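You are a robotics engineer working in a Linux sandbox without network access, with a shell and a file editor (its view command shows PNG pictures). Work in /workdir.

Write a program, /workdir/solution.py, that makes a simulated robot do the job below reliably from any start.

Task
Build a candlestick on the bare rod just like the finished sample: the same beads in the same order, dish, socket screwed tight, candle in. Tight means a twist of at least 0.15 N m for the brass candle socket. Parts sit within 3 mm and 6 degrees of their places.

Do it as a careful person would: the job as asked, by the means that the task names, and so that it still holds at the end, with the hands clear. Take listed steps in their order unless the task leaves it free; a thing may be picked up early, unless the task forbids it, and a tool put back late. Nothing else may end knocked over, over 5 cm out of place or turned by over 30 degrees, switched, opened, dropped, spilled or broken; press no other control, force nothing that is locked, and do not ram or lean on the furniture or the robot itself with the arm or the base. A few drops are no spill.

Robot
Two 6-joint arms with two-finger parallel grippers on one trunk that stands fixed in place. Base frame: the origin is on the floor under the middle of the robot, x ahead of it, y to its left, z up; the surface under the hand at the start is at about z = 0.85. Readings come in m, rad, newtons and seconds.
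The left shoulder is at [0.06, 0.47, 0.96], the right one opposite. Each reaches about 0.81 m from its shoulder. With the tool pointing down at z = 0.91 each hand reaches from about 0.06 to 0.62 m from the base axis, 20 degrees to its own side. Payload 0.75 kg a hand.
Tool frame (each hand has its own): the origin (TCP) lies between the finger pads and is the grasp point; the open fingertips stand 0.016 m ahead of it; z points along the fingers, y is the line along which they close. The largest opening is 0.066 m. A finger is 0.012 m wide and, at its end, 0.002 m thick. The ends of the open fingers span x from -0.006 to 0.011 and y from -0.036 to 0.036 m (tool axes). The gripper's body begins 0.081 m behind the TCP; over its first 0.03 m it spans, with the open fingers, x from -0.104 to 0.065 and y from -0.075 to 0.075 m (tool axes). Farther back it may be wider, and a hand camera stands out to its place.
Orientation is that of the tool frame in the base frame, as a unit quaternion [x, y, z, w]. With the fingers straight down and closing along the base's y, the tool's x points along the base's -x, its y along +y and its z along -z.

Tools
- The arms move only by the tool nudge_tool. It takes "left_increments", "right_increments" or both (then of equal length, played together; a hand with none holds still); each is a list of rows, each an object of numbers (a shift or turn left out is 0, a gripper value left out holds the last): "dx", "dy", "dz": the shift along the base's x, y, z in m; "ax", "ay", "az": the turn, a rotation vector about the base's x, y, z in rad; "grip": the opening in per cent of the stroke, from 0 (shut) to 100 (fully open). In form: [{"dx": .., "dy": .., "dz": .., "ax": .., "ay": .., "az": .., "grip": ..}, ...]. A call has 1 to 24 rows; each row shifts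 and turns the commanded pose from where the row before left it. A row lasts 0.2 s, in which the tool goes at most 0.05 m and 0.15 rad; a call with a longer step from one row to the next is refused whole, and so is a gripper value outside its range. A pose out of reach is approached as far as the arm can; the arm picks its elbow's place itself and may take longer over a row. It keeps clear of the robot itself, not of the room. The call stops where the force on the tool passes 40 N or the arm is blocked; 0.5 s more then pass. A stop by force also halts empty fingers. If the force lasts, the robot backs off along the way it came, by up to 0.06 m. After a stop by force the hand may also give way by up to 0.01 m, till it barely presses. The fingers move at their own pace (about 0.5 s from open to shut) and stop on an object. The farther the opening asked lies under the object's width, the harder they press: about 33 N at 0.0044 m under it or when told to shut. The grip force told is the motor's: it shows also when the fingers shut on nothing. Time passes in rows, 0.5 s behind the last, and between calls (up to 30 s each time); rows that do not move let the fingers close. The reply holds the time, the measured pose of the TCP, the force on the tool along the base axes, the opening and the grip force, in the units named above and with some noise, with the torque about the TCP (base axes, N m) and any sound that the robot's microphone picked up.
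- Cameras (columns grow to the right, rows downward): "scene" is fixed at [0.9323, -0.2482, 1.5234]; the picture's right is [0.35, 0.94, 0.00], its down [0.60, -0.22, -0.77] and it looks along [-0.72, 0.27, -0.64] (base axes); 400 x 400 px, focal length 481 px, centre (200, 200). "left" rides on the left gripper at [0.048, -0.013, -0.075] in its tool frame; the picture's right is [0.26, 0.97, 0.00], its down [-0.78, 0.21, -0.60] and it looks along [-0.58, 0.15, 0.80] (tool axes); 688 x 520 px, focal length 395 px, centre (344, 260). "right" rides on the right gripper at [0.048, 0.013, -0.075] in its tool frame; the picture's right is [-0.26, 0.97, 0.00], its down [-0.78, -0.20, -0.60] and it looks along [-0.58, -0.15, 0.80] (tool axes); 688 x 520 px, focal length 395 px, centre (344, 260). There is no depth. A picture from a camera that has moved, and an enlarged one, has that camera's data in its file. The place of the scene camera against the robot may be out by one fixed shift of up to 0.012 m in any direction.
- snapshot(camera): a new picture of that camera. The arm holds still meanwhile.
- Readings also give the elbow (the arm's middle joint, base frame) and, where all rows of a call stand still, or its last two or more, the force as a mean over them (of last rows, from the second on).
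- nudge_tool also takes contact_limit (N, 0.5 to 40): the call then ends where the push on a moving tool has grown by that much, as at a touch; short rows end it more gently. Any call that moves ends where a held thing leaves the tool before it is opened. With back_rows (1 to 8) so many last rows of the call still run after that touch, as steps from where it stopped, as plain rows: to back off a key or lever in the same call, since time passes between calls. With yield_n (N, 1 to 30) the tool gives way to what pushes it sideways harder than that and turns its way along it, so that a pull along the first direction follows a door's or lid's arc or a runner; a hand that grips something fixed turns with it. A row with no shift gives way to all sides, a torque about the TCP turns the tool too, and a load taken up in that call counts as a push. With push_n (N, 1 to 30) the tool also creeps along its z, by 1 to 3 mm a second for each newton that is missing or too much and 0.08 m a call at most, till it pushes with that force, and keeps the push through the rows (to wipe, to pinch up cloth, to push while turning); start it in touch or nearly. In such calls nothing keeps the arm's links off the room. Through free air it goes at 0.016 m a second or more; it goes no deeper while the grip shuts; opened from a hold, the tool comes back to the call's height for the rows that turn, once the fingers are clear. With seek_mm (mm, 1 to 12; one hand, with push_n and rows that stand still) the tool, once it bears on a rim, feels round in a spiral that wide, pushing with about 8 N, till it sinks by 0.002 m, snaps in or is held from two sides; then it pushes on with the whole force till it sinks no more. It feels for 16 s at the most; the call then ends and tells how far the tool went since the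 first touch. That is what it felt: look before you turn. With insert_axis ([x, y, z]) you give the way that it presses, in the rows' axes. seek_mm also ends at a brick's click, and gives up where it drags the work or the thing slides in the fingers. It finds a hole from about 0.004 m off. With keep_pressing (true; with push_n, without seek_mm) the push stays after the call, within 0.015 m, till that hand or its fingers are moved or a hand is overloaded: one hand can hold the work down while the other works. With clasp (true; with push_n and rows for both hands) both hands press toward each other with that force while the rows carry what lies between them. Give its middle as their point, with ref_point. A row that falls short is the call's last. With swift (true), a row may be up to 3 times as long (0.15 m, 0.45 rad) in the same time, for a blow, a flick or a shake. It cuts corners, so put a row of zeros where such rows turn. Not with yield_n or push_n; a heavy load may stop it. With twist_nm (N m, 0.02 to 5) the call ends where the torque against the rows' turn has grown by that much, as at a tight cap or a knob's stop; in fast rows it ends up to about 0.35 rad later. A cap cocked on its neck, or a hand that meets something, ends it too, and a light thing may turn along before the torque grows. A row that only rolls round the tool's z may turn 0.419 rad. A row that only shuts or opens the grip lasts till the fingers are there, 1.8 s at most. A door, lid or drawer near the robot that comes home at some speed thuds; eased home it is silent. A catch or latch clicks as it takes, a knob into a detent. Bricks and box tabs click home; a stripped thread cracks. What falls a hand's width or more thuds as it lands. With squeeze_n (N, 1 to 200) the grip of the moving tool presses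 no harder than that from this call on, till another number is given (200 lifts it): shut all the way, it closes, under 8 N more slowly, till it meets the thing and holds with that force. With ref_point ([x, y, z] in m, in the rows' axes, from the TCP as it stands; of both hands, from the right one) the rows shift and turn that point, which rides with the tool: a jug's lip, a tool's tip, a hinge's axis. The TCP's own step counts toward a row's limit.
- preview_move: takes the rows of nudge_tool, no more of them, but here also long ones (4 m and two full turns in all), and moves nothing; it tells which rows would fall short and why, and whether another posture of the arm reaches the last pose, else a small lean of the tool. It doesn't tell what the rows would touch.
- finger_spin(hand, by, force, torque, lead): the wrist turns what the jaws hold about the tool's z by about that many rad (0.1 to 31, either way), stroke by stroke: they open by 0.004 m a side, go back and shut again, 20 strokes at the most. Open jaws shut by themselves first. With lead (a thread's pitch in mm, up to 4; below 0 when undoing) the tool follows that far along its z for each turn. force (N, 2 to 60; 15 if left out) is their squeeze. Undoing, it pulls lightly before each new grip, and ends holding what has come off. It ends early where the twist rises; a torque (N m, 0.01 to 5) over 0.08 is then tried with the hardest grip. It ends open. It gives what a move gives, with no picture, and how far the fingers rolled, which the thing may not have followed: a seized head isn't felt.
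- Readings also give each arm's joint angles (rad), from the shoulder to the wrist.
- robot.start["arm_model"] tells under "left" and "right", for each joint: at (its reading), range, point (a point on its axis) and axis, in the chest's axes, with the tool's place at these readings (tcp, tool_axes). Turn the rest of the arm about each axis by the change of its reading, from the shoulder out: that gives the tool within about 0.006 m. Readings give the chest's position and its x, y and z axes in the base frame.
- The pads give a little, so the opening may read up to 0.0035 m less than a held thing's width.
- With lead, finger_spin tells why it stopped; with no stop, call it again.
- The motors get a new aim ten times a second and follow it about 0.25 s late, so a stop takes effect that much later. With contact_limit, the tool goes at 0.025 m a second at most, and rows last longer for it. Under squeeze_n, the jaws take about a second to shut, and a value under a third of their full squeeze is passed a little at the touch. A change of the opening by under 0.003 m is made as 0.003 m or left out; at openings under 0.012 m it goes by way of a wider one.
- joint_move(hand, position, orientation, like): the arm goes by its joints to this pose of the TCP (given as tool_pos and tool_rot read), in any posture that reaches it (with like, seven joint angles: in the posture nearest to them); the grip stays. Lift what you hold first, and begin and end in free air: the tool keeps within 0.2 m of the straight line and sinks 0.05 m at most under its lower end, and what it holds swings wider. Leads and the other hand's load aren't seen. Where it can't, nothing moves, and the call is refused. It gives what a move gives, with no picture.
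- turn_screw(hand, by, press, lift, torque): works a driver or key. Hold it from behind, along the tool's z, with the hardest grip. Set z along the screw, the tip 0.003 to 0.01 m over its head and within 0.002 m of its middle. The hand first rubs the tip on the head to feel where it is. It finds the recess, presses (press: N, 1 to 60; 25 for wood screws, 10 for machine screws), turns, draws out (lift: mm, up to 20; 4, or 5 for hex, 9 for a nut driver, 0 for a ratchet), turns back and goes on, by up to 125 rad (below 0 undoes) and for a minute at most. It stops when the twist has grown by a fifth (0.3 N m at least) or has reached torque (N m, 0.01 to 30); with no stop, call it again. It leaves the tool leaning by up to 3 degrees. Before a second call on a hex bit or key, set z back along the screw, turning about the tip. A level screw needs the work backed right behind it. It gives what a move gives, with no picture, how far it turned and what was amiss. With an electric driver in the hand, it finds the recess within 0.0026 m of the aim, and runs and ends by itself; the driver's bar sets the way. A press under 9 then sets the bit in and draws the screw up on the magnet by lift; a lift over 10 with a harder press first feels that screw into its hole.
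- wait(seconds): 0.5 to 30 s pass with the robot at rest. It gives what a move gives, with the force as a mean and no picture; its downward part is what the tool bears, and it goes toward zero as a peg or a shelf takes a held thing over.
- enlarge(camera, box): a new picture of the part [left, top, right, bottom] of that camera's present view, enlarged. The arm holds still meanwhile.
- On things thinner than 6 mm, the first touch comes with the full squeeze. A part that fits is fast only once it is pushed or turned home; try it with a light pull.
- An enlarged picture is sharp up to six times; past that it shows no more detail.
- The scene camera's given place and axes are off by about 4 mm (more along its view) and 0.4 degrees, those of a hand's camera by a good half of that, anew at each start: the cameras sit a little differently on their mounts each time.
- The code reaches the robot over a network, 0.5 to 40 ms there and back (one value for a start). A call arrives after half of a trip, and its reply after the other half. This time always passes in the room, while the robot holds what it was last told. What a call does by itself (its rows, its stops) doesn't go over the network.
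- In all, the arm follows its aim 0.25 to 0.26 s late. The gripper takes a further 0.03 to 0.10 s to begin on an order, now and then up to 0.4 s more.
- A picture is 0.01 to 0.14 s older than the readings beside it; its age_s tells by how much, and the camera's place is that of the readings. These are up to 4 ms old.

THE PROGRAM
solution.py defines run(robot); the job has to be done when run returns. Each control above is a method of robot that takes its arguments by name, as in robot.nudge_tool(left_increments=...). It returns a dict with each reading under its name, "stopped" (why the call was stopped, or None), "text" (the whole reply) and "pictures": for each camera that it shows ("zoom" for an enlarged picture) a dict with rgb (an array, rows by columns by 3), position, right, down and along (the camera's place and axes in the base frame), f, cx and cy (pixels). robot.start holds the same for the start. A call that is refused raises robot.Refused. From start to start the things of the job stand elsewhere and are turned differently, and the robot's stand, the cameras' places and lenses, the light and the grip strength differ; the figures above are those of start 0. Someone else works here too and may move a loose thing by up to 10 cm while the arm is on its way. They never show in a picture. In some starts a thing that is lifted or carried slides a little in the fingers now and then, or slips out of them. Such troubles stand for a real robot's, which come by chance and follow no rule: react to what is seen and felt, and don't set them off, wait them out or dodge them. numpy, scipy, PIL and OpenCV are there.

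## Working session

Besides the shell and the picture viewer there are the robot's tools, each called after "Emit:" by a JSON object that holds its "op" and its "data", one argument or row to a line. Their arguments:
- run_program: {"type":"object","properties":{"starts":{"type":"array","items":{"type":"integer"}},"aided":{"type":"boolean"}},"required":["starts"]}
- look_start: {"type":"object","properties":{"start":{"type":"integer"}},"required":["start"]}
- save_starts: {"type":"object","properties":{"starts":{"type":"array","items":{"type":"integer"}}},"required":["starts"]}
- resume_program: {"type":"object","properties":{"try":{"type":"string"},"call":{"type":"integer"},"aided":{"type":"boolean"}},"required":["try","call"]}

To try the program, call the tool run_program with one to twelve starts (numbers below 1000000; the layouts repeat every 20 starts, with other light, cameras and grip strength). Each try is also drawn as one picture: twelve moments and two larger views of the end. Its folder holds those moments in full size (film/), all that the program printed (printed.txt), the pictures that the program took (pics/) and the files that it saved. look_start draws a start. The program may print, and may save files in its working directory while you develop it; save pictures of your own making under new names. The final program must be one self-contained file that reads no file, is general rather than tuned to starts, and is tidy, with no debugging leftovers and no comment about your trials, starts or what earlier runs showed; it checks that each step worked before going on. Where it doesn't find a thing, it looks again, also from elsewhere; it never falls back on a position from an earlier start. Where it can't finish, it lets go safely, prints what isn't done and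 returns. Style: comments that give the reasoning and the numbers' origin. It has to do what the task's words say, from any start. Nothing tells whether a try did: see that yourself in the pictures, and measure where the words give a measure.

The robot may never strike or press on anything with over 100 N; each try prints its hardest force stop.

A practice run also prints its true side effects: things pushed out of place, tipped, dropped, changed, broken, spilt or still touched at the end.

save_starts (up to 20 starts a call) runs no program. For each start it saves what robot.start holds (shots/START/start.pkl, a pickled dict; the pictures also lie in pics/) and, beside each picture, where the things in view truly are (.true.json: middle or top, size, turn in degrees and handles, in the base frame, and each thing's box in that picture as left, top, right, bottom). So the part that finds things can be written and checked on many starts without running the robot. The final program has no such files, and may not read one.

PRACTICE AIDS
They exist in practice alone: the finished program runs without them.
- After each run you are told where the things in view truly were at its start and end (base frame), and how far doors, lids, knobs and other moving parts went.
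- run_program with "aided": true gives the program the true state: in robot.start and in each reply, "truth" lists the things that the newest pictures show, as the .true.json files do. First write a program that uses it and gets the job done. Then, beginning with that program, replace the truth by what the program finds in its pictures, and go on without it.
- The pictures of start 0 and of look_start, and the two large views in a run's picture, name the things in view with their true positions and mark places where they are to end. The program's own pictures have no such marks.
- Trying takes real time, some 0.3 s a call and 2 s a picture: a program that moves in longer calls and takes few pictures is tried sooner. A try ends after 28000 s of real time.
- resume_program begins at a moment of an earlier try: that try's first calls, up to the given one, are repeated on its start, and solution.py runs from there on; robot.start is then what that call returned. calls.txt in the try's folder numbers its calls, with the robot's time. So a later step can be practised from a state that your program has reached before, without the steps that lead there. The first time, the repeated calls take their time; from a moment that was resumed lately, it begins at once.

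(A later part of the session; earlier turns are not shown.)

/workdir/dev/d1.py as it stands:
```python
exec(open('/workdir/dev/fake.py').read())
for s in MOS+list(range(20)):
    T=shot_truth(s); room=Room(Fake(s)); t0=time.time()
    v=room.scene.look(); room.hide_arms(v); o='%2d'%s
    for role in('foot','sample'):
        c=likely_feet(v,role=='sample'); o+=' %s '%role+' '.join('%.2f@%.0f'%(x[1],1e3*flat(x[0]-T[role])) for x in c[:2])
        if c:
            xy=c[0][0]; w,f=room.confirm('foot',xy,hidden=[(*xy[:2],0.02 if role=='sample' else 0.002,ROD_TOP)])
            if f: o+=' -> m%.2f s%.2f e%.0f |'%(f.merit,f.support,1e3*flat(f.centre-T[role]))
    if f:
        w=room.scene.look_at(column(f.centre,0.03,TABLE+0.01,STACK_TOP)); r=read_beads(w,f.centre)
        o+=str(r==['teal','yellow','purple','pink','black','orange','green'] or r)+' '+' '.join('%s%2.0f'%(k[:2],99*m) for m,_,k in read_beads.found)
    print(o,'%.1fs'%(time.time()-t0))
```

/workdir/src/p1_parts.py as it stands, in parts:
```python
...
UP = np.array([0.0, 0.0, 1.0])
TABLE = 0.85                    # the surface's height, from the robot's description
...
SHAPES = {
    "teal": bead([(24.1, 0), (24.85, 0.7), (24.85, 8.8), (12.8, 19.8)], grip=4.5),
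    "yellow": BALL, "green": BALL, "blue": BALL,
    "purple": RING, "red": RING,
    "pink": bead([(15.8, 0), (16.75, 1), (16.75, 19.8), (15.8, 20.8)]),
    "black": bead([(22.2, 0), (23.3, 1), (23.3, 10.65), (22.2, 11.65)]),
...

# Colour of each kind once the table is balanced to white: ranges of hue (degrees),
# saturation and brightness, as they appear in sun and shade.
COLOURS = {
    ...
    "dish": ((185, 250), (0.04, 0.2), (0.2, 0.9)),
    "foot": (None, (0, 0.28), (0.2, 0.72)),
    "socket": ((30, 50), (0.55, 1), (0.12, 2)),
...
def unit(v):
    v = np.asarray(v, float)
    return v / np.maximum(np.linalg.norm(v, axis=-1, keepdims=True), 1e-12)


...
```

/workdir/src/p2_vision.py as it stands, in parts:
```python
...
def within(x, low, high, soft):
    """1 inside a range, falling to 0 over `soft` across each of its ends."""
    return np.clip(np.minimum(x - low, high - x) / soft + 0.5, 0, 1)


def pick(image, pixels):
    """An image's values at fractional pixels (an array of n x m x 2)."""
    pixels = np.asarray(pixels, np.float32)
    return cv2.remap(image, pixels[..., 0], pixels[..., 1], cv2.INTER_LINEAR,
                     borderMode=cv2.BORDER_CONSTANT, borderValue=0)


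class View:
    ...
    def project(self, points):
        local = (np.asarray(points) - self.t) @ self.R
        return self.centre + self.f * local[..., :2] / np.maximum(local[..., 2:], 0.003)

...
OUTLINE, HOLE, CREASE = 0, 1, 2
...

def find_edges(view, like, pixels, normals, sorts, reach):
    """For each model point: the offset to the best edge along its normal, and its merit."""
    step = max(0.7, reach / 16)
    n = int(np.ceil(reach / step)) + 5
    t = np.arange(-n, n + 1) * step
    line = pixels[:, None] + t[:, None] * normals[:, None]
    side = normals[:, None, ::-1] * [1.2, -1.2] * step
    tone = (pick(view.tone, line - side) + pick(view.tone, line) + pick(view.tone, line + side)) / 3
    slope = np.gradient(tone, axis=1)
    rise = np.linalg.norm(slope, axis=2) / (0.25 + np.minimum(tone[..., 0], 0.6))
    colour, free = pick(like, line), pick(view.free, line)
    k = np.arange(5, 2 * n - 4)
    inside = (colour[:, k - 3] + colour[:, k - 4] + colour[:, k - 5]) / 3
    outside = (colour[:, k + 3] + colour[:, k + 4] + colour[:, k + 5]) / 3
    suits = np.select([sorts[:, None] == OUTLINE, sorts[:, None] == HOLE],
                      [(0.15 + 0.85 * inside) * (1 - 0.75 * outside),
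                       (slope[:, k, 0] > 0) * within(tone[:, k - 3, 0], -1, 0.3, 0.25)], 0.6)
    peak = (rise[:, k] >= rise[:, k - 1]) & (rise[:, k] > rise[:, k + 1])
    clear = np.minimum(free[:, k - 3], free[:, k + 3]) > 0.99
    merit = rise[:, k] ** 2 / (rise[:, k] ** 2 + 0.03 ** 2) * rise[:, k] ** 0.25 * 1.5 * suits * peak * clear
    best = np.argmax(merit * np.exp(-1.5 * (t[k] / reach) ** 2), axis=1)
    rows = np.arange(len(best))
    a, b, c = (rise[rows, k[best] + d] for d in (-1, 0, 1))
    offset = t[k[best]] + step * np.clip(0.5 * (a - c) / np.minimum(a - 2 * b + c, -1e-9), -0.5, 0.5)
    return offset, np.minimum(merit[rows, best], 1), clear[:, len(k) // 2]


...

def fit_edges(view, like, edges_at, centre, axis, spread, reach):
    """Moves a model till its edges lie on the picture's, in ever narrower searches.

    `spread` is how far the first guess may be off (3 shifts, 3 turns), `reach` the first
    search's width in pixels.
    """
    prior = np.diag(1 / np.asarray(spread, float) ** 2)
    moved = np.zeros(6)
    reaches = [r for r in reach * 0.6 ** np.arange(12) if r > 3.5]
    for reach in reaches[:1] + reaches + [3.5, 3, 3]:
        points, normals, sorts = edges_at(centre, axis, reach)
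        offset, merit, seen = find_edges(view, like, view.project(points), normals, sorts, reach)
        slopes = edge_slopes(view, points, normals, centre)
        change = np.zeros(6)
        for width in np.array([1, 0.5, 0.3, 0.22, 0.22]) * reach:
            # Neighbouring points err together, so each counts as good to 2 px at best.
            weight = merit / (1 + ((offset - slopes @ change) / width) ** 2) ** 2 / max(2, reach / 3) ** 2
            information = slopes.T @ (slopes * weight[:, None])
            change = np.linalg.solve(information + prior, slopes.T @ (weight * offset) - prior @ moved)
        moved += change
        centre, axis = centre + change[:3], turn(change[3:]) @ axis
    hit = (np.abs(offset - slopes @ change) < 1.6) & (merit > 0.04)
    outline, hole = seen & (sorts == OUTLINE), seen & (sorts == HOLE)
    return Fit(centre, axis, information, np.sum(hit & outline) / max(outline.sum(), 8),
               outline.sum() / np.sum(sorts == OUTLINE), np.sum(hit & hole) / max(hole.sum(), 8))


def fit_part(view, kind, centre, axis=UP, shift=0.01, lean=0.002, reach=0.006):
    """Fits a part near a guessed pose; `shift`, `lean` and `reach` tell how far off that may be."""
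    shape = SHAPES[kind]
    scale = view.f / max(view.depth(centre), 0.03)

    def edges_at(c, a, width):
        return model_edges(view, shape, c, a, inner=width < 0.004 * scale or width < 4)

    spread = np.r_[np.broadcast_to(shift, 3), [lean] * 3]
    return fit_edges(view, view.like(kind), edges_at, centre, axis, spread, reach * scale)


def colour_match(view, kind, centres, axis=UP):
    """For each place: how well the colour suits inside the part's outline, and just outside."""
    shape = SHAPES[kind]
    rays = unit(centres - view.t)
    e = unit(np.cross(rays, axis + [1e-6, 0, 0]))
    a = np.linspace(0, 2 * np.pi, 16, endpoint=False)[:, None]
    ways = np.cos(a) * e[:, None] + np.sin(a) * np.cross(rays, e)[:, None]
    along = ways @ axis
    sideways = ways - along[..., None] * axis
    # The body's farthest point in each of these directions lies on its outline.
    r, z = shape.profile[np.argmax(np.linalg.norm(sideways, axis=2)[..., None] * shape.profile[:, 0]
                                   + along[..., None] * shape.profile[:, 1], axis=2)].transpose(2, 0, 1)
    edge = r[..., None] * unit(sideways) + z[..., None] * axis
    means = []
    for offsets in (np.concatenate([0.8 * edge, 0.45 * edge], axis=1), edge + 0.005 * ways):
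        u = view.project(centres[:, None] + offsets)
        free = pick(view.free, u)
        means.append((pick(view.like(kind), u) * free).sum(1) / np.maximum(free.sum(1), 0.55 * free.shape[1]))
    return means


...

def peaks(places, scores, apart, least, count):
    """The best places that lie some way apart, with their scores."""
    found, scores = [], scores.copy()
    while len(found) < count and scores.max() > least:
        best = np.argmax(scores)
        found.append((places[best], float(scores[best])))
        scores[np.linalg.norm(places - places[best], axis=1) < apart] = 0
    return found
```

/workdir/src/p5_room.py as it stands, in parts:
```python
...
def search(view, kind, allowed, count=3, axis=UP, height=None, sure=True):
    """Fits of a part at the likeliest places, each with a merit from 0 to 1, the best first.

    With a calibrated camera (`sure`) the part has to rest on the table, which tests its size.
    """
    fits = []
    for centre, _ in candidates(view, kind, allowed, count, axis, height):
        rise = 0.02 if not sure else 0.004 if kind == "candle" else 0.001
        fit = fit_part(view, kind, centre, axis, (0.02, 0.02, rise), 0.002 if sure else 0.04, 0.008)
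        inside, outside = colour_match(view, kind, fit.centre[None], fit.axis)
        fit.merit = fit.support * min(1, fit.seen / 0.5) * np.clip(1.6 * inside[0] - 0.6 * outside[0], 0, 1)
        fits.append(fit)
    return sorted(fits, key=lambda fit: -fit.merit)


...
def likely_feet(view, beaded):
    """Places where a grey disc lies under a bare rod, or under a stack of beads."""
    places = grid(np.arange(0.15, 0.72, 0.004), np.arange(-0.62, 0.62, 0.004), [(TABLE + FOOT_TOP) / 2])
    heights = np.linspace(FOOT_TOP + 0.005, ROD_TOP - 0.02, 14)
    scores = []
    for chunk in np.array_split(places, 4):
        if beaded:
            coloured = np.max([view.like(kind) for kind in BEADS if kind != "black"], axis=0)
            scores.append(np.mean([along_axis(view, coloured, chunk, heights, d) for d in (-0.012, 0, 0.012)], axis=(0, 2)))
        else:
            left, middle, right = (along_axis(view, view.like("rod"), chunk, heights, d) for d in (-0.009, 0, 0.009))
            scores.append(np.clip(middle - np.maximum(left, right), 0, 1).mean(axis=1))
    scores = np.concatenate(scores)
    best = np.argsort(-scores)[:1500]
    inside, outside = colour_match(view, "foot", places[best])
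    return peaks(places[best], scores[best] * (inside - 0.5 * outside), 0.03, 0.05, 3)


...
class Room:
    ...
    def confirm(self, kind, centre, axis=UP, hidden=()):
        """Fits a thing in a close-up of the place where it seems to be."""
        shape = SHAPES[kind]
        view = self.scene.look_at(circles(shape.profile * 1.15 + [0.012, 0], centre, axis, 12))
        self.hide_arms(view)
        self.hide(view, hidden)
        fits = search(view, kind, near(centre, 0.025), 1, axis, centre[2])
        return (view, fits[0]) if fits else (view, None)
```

View /workdir/dev/m.png

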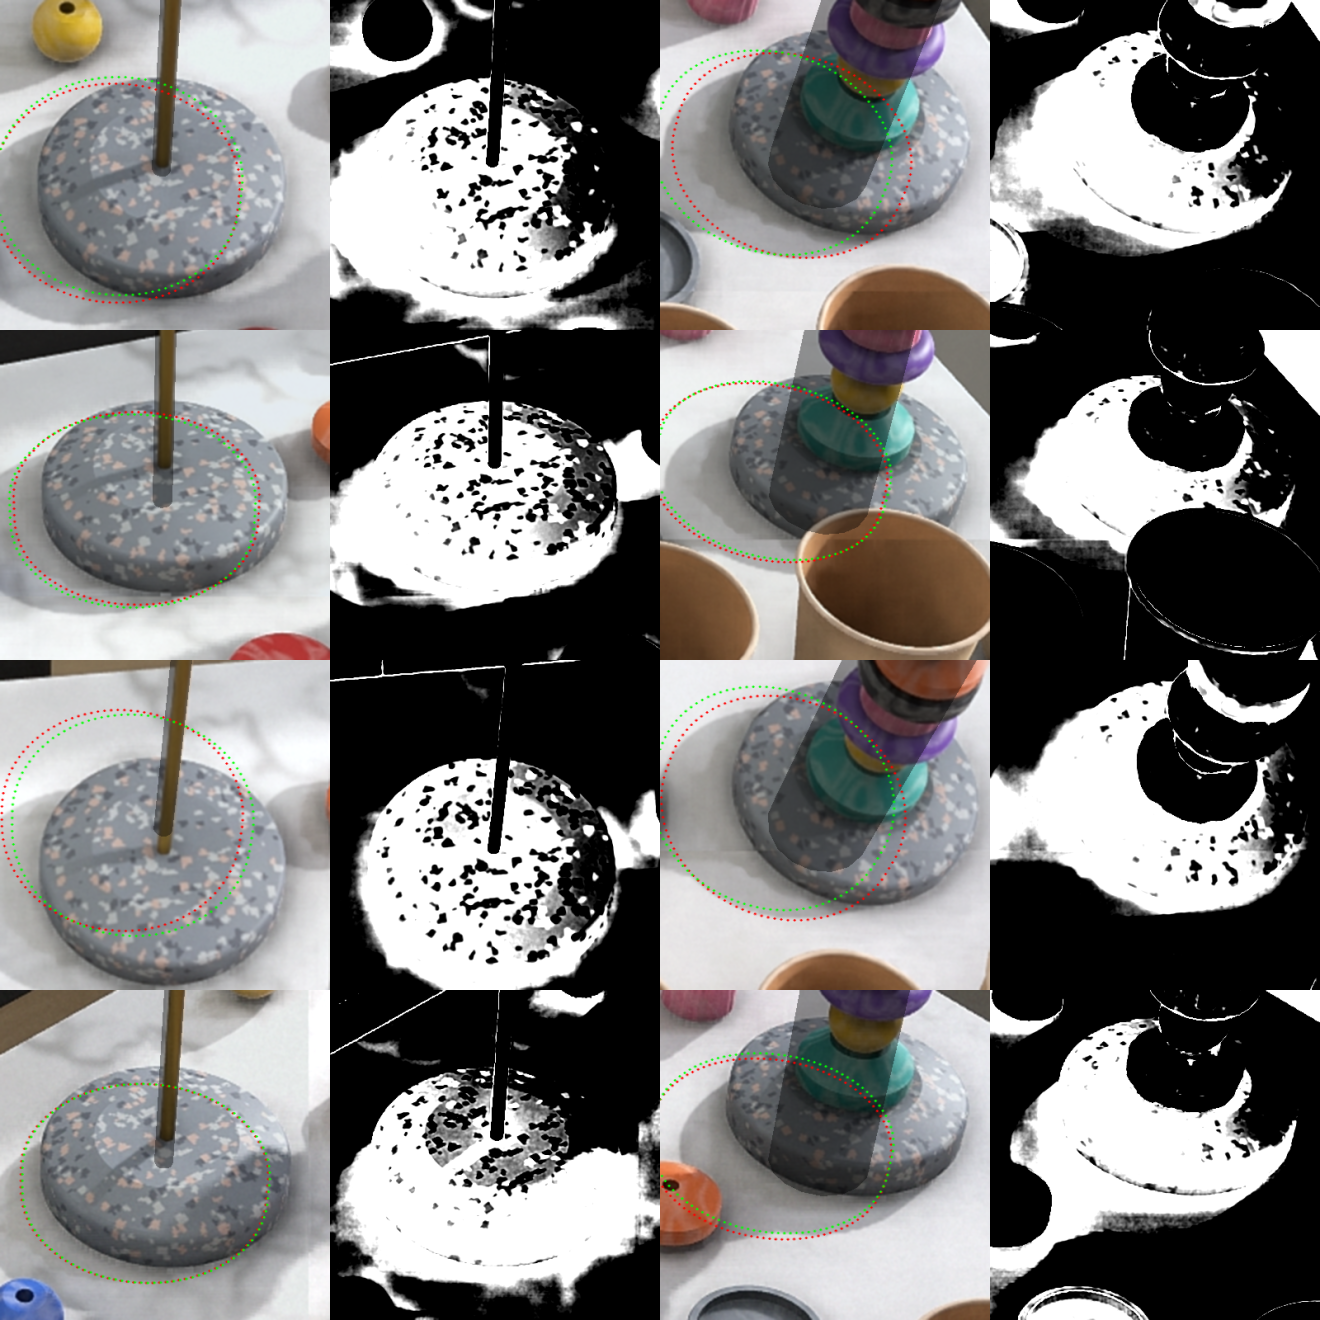

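```bash
cd /workdir; python3 - <<'E'
s=open('src/p2_vision.py').read()
a=s.index('def colour_match('); b=s.index('def peaks(')
s=s[:a]+'''def match(view, kind, centres, axis=UP, blur=2):
    """How a part suits at each place: its colour inside the outline and just outside, and the
    share of the outline that lies on a contrast within `blur` pixels."""
    shape = SHAPES[kind]
    rays = unit(centres - view.t)
    e = unit(np.cross(rays, axis + [1e-6, 0, 0]))
    a = np.linspace(0, 2 * np.pi, 24, endpoint=False)[:, None]
    ways = np.cos(a) * e[:, None] + np.sin(a) * np.cross(rays, e)[:, None]
    along = ways @ axis
    sideways = ways - along[..., None] * axis
    # The body's farthest point in each of these directions lies on its outline. On a straight
    # side that is an end of it, so the side's middle is taken where it is nearly as far.
    extent = np.linalg.norm(sideways, axis=2)[..., None] * shape.profile[:, 0] + along[..., None] * shape.profile[:, 1]
    farthest = extent > extent.max(axis=2, keepdims=True) - 0.0001
    r, z = (farthest @ shape.profile / farthest.sum(axis=2, keepdims=True)).transpose(2, 0, 1)
    edge = r[..., None] * unit(sideways) + z[..., None] * axis

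    def mean(values, u):
        """Over the points that aren't hidden; more than half hidden counts against it."""
        free = pick(view.free, u)
        return (values * free).sum(axis=1) / np.maximum(free.sum(axis=1), 0.5 * free.shape[1])

    inner, outer, rim = (view.project(centres[:, None] + offsets)
                         for offsets in (np.hstack([0.8 * edge, 0.45 * edge]), edge + 0.005 * ways, edge))
    tone, step = cv2.blur(view.tone, (blur | 1, blur | 1)), 0.8 * blur * unit(outer - rim)
    rise = pick(tone, rim + step) - pick(tone, rim - step)
    size = np.sum(rise ** 2, axis=2) * (rise[..., 0] > 0 if kind in GREY else 1)
    like = view.like(kind)
    return mean(pick(like, inner), inner), mean(pick(like, outer), outer), mean(size / (size + 0.01), rim)


def candidates(view, kind, allowed, count=3, axis=UP, height=None):
    """The places on the table that look most like this part, with their scores."""
    shape = SHAPES[kind]
    height = TABLE + shape.height / 2 if height is None else height
    stride = int(np.clip(view.f / (view.t[2] - TABLE) * 0.0012, 1, 6))
    coloured = cv2.blur(view.like(kind) * view.free, (4 * stride + 1,) * 2) + (kind == "foot")
    rows, columns = np.nonzero(coloured[::stride, ::stride] > 0.15)
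    rays = np.c_[(np.c_[columns, rows] * stride - view.centre) / view.f, np.ones(len(rows))] @ view.R.T
    rays = rays[rays[:, 2] < -0.1]
    centres = view.t + rays * ((height - view.t[2]) / rays[:, 2:])
    centres = centres[allowed(centres)]
    centres = centres[::len(centres) // 20000 + 1]
    if not len(centres):
        return []
    inside, outside, contrast = match(view, kind, centres, axis, max(2, stride))
    # A grey thing's shadow has its colour, so there the outline has to tell.
    colour = np.minimum(1, 2 * inside) if kind in GREY else np.clip(inside - 0.7 * outside, 0, 1)
    return peaks(centres, colour * contrast ** (2 if kind in GREY else 0.5), 1.5 * shape.radius, 0.1, count)


'''+s[b:]
s=s.replace('''def find_edges(view, like, pixels, normals, sorts, reach):''','''def find_edges(view, kind, pixels, normals, sorts, reach):''')
s=s.replace('''    colour, free = pick(like, line), pick(view.free, line)''','''    colour, free = pick(view.like(kind), line), pick(view.free, line)''')
s=s.replace('''    suits = np.select([sorts[:, None] == OUTLINE, sorts[:, None] == HOLE],
                      [(0.15 + 0.85 * inside) * (1 - 0.75 * outside),
                       (slope[:, k, 0] > 0) * within(tone[:, k - 3, 0], -1, 0.3, 0.25)], 0.6)''','''    brighter = slope[:, k, 0] > 0
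    outline = (0.15 + 0.85 * inside) * (np.where(brighter, 1, 0.3) if kind in GREY else 1 - 0.75 * outside)
    hole = brighter * within(tone[:, k - 3, 0], -1, 0.3, 0.25)
    suits = np.select([sorts[:, None] == OUTLINE, sorts[:, None] == HOLE], [outline, hole], 0.6)''')
s=s.replace("def fit_edges(view, like, edges_at","def fit_edges(view, kind, edges_at").replace("find_edges(view, like, view.project","find_edges(view, kind, view.project").replace("fit_edges(view, view.like(kind), edges_at","fit_edges(view, kind, edges_at")
open('src/p2_vision.py','w').write(s)
s=open('src/p1_parts.py').read()
s=s.replace('''"foot": (None, (0, 0.28), (0.2, 0.72))''','''"foot": (None, (0, 0.28), (0.2, 0.85))''')
s=s.replace('''
# Colour of each kind once''','''GREY = ("black", "dish", "foot")

# Colour of each kind once''')
open('src/p1_parts.py','w').write(s)
s=open('src/p5_room.py').read()
s=s.replace('''        fit = fit_part(view, kind, centre, axis, (0.02, 0.02, rise), 0.002 if sure else 0.04, 0.008)
        inside, outside = colour_match(view, kind, fit.centre[None], fit.axis)
        fit.merit = fit.support * min(1, fit.seen / 0.5) * np.clip(1.6 * inside[0] - 0.6 * outside[0], 0, 1)''','''        fit = fit_part(view, kind, centre, axis, (0.02, 0.02, rise), 0.002 if sure else 0.04, 0.003 if sure else 0.007)
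        inside, outside, _ = np.ravel(match(view, kind, fit.centre[None], fit.axis))
        fit.merit = fit.support * min(1, fit.seen / 0.5) * np.clip(1.5 * inside - 0.6 * outside * (kind not in GREY), 0, 1)''')
s=s.replace('''    inside, outside = colour_match(view, "foot", places[best])
    return peaks(places[best], scores[best] * (inside - 0.5 * outside), 0.03, 0.05, 3)''','''    inside, _, contrast = match(view, "foot", places[best], blur=3)
    return peaks(places[best], scores[best] * inside * contrast, 0.03, 0.03, 3)''')
s=s.replace("shape.profile * 1.15 + [0.012, 0]","shape.profile * 1.1 + [0.018, 0]")
open('src/p5_room.py','w').write(s)
E
python3 dev/d1.py | cut -c1-190
```

```text
20 foot 0.15@12 0.05@231 -> m0.59 s0.59 e11 | sample 0.31@20 0.11@14 -> m0.63 s0.63 e10 |None te99 ye99 gr11 bl 0 pu99 re 0 pi92 bl99 or99 0.4s
21 foot 0.43@13 0.11@26 -> m0.82 s0.82 e9 | sample 0.29@6 0.14@262 -> m0.58 s0.58 e10 |True te99 ye99 gr30 bl 0 pu99 re 0 pi93 bl99 or99 0.4s
27 foot 0.15@12 0.04@205 -> m0.58 s0.58 e16 | sample 0.34@12 0.24@23 -> m0.67 s0.67 e17 |None te99 ye95 gr10 bl 0 pu99 re 0 pi93 bl99 or99 0.4s
28 foot 0.24@7 0.05@67 -> m0.59 s0.59 e6 | sample 0.31@17 0.13@17 -> m0.54 s0.54 e8 |None te99 ye91 gr10 bl 0 pu99 re 0 pi83 bl99 or99 0.3s
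29 foot 0.36@11 0.04@238 -> m0.80 s0.80 e10 | sample 0.37@9 0.17@39 -> m0.71 s0.71 e13 |None te99 ye99 gr 8 bl 0 pu99 re 0 pi96 bl99 or99 0.4s
34 foot 0.05@4 -> m0.79 s0.79 e4 | sample 0.30@24 0.15@8 -> m0.73 s0.73 e3 |None te99 ye81 gr12 bl 0 pu99 re 0 pi97 bl99 or99 0.4s
35 foot 0.62@10 0.18@28 -> m0.77 s0.77 e8 | sample 0.35@9 0.20@27 -> m0.82 s0.82 e10 |None te99 ye99 gr 6 bl 0 pu99 re 0 pi91 bl99 or99 0.4s
36 foot 0.49@11 0.18@23 -> m0.50 s0.50 e13 | sample 0.40@5 0.22@35 -> m0.70 s0.70 e13 |None te99 ye99 gr 9 bl 0 pu99 re 0 pi85 bl99 or99 0.4s
38 foot 0.08@5 0.06@39 -> m0.62 s0.62 e8 | sample 0.31@15 0.13@20 -> m0.64 s0.64 e10 |None te99 ye92 gr 8 bl 0 pu99 re 0 pi96 bl99 or99 0.4s
39 foot 0.32@4 0.07@33 -> m0.66 s0.66 e4 | sample 0.38@15 0.12@16 -> m0.68 s0.68 e7 |None te99 ye99 gr 9 bl 0 pu99 re 0 pi84 bl99 or99 0.4s
 0 foot 0.21@7 0.07@37 -> m0.64 s0.64 e10 | sample 0.35@9 0.15@21 -> m0.60 s0.60 e13 |None te99 ye94 gr18 bl 0 pu99 re 0 pi95 bl99 or99 0.4s
 1 foot 0.38@4 0.07@62 -> m0.67 s0.67 e7 | sample 0.24@13 0.18@18 -> m0.40 s0.47 e11 |None te99 ye98 gr17 bl 0 pu99 re 0 pi93 bl98 or99 0.4s
 2 foot 0.27@16 0.12@149 -> m0.83 s0.83 e19 | sample 0.31@17 0.24@24 -> m0.74 s0.74 e22 |True te99 ye99 gr67 bl 0 pu99 re 0 pi96 bl99 or99 0.4s
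 3 foot 0.25@11 0.04@214 -> m0.49 s0.49 e8 | sample 0.34@20 0.23@11 0.4s
 4 foot 0.59@8 0.17@30 -> m0.62 s0.62 e11 | sample 0.28@5 0.19@255 -> m0.62 s0.62 e13 |True te99 ye99 gr27 bl 0 pu99 re 0 pi98 bl99 or99 0.4s
 5 foot 0.71@6 0.24@28 -> m0.64 s0.64 e4 | sample 0.43@7 0.20@36 -> m0.85 s0.85 e6 |True te99 ye99 gr32 bl 0 pu99 re 0 pi89 bl99 or99 0.4s
 6 foot 0.36@17 0.09@48 -> m0.58 s0.58 e11 | sample 0.38@28 0.18@60 -> m0.70 s0.70 e10 |None te99 ye84 gr19 bl 0 pu99 re 1 pi99 bl68 or99 0.4s
 7 foot 0.54@12 0.21@20 -> m0.80 s0.80 e11 | sample 0.32@13 0.17@18 -> m0.81 s0.81 e11 |None te99 ye98 gr16 bl 0 pu99 re 0 pi99 bl96 or99 0.4s
 8 foot 0.16@8 0.04@69 -> m0.77 s0.77 e8 | sample 0.37@21 0.14@14 -> m0.83 s0.83 e7 |['teal', 'green', 'yellow', 'purple', 'pink', 'black', 'orange'] te99 ye62 gr26 bl 0 pu99 re 0 pi94 bl91 
 9 foot 0.14@20 0.04@214 -> m0.60 s0.60 e18 | sample 0.38@11 0.29@25 -> m0.71 s0.71 e18 |['teal', 'green', 'yellow', 'purple', 'pink', 'black', 'orange'] te99 ye70 gr28 bl 0 pu99 re 3 pi98 b
10 foot 0.48@4 0.11@34 -> m0.79 s0.79 e8 | sample 0.35@19 0.12@16 -> m0.82 s0.82 e10 |None te99 ye94 gr 9 bl 0 pu99 re 4 pi88 bl98 or99 0.4s
11 foot 0.49@11 0.08@40 -> m0.87 s0.87 e9 | sample 0.37@29 0.13@4 -> m0.89 s0.89 e8 |['teal', 'green', 'yellow', 'purple', 'pink', 'black', 'orange'] te99 ye90 gr24 bl 0 pu99 re 7 pi88 bl86 
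12 foot 0.41@1 0.10@38 -> m0.65 s0.65 e5 | sample 0.36@23 0.11@243 -> m0.65 s0.65 e4 |['teal', 'green', 'yellow', 'purple', 'pink', 'black', 'orange'] te99 ye82 gr21 bl 0 pu99 re 1 pi85 bl87
13 foot 0.44@5 0.15@26 -> m0.80 s0.80 e3 | sample 0.24@15 0.11@16 -> m0.60 s0.65 e5 |True te99 ye99 gr25 bl 0 pu99 re 0 pi75 bl95 or99 0.4s
14 foot 0.24@11 0.06@22 -> m0.76 s0.76 e11 | sample 0.30@7 0.16@24 -> m0.63 s0.63 e13 |['teal', 'green', 'yellow', 'purple', 'pink', 'black', 'orange'] te99 ye96 gr25 bl 0 pu99 re 6 pi90 bl8
15 foot 0.30@1 0.11@423 -> m0.88 s0.88 e4 | sample 0.36@18 0.19@347 -> m0.80 s0.80 e5 |['teal', 'green', 'yellow', 'purple', 'pink', 'black', 'orange'] te99 ye49 gr30 bl 0 pu99 re 2 pi98 bl9
16 foot 0.21@5 0.05@210 -> m0.59 s0.59 e4 | sample 0.36@29 0.17@7 -> m0.66 s0.66 e6 |None te99 ye95 gr19 bl 0 pu99 re 0 pi92 bl92 or99 0.4s
17 foot 0.44@6 0.07@32 -> m0.74 s0.74 e1 | sample 0.26@7 0.15@38 -> m0.74 s0.74 e2 |['teal', 'green', 'yellow', 'purple', 'pink', 'black', 'orange'] te99 ye78 gr22 bl 0 pu99 re 0 pi89 bl94 o
18 foot 0.36@9 0.10@45 -> m0.82 s0.82 e7 | sample 0.32@7 0.16@29 -> m0.83 s0.83 e9 |None te99 ye99 gr17 bl 0 pu99 re 1 pi93 bl99 or99 0.4s
19 foot 0.50@4 0.08@47 -> m0.58 s0.58 e5 | sample 0.33@9 0.12@39 -> m0.61 s0.61 e7 |['teal', 'green', 'yellow', 'purple', 'pink', 'black', 'orange'] te99 ye46 gr20 bl 0 pu99 re 1 pi90 bl88 o
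```

```bash
cd /workdir; ls; wc -l src/*.py; cat src/p1_parts.py
```

```text
__pycache__
dev
pics
runs
shots
solution.py
src
start0
  115 src/p1_parts.py
  263 src/p2_vision.py
  289 src/p3_arm.py
  110 src/p4_plan.py
  184 src/p5_room.py
  961 total
import itertools

import cv2
import numpy as np
from scipy.optimize import least_squares
from scipy.spatial.transform import Rotation

MM = 0.001
UP = np.array([0.0, 0.0, 1.0])
TABLE = 0.85                    # the surface's height, from the robot's description
HANDS = ("left", "right")


# ----------------------------------------------------------------------------------------
# The parts: all are solids of revolution. Sizes in mm, measured in close-up pictures.
# ----------------------------------------------------------------------------------------

class Shape:
    """A convex solid of revolution whose origin is the middle of its axis."""

    def __init__(self, profile, rings=(), grip=None):
        profile = np.array(profile, float) * MM
        self.height = profile[:, 1].max()
        self.radius = profile[:, 0].max()
        self.profile = profile - [0, self.height / 2]
        # Sharp circles inside the outline: (radius, height, face they lie on, is a hole).
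        self.rings = [(r * MM, z * MM - self.height / 2, face, hole) for r, z, face, hole in rings]
        # Height over its bottom at which the fingers take it.
        self.grip = self.height / 2 if grip is None else grip * MM


def rounded(radius, height, bulge, reach=90.0):
    """Profile whose side is an elliptic arc that stands out by `bulge`."""
    a = np.radians(np.linspace(-reach, reach, 17))
    return np.c_[radius - bulge * (1 - np.cos(a)), height / 2 * (1 + np.sin(a) / np.sin(a[-1]))]


def bead(profile, grip=None):
    top = max(z for _, z in profile)
    return Shape(profile, [(3.6, top, 1, True), (3.6, 0, -1, True)], grip)


BALL = bead(rounded(15.3, 26, 14.6, 60.4))
RING = bead(rounded(24.2, 14.7, 6.8, 85))
SHAPES = {
    "teal": bead([(24.1, 0), (24.85, 0.7), (24.85, 8.8), (12.8, 19.8)], grip=4.5),
    "yellow": BALL, "green": BALL, "blue": BALL,
    "purple": RING, "red": RING,
    "pink": bead([(15.8, 0), (16.75, 1), (16.75, 19.8), (15.8, 20.8)]),
    "black": bead([(22.2, 0), (23.3, 1), (23.3, 10.65), (22.2, 11.65)]),
    "orange": bead([(11.8, 0), (21.9, 5.75), (21.9, 13.9), (11.8, 19.6)]),
    "dish": Shape([(27.4, 0), (27.85, 0.5), (27.85, 8.2)], [(3.5, 3, 1, False), (24.3, 8.2, 1, False)]),
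    "socket": Shape([(8.3, 0), (13.4, 6), (13.4, 29.6), (12.2, 30.8)], grip=16),
    "candle": Shape([(8.2, 0), (10.45, 2.3), (10.45, 68), (7.8, 76.3), (2.5, 80)], grip=50),
    "foot": Shape([(51.5, 0), (51.9, 2), (51.9, 14.9), (50.5, 17), (30, 22)]),
    "cup": Shape([(25, 0), (37, 83)]),
    "block": Shape([(30, 0), (30, 24)]),
}
BEADS = ("teal", "yellow", "green", "blue", "purple", "red", "pink", "black", "orange")
GREY = ("black", "dish", "foot")

# Colour of each kind once the table is balanced to white: ranges of hue (degrees),
# saturation and brightness, as they appear in sun and shade.
COLOURS = {
    "teal": ((160, 190), (0.22, 1), (0.12, 2)),
    "yellow": ((37, 56), (0.42, 1), (0.45, 2)),
    "green": ((90, 135), (0.2, 1), (0.12, 2)),
    "blue": ((212, 238), (0.28, 1), (0.15, 2)),
    "purple": ((248, 285), (0.18, 1), (0.15, 2)),
    "red": ((-6, 8), (0.35, 1), (0.25, 2)),
    "pink": ((-38, -11), (0.18, 1), (0.3, 2)),
    "orange": ((10, 23.5), (0.45, 1), (0.45, 2)),
    "black": (None, (0, 0.14), (0.1, 0.52)),
    "dish": ((185, 250), (0.04, 0.2), (0.2, 0.9)),
    "foot": (None, (0, 0.28), (0.2, 0.85)),
    "socket": ((30, 50), (0.55, 1), (0.12, 2)),
    "rod": ((30, 52), (0.45, 1), (0.15, 2)),
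    "candle": ((33, 62), (0.09, 0.33), (0.45, 2)),
    "cup": ((22, 34), (0.3, 0.8), (0.15, 0.95)),
    "block": ((28, 38), (0.33, 0.55), (0.35, 1.0)),
}


def grid(xs, ys, zs):
    return np.array(list(itertools.product(xs, ys, zs)), float)


def unit(v):
    v = np.asarray(v, float)
    return v / np.maximum(np.linalg.norm(v, axis=-1, keepdims=True), 1e-12)


def turn(rotvec):
    return Rotation.from_rotvec(rotvec).as_matrix()


def rotvec(R):
    return Rotation.from_matrix(R).as_rotvec()


def across(axis):
    """Two unit vectors at right angles to the axis and to each other."""
    e = unit(np.cross(axis, [1, 0, 0] if abs(axis[0]) < 0.9 else [0, 1, 0]))
    return e, np.cross(axis, e)


def angle(a, b):
    return float(np.arccos(np.clip(unit(a) @ unit(b), -1, 1)))


def flat(v):
    """Length of a vector's horizontal part."""
    return float(np.hypot(v[0], v[1]))
```

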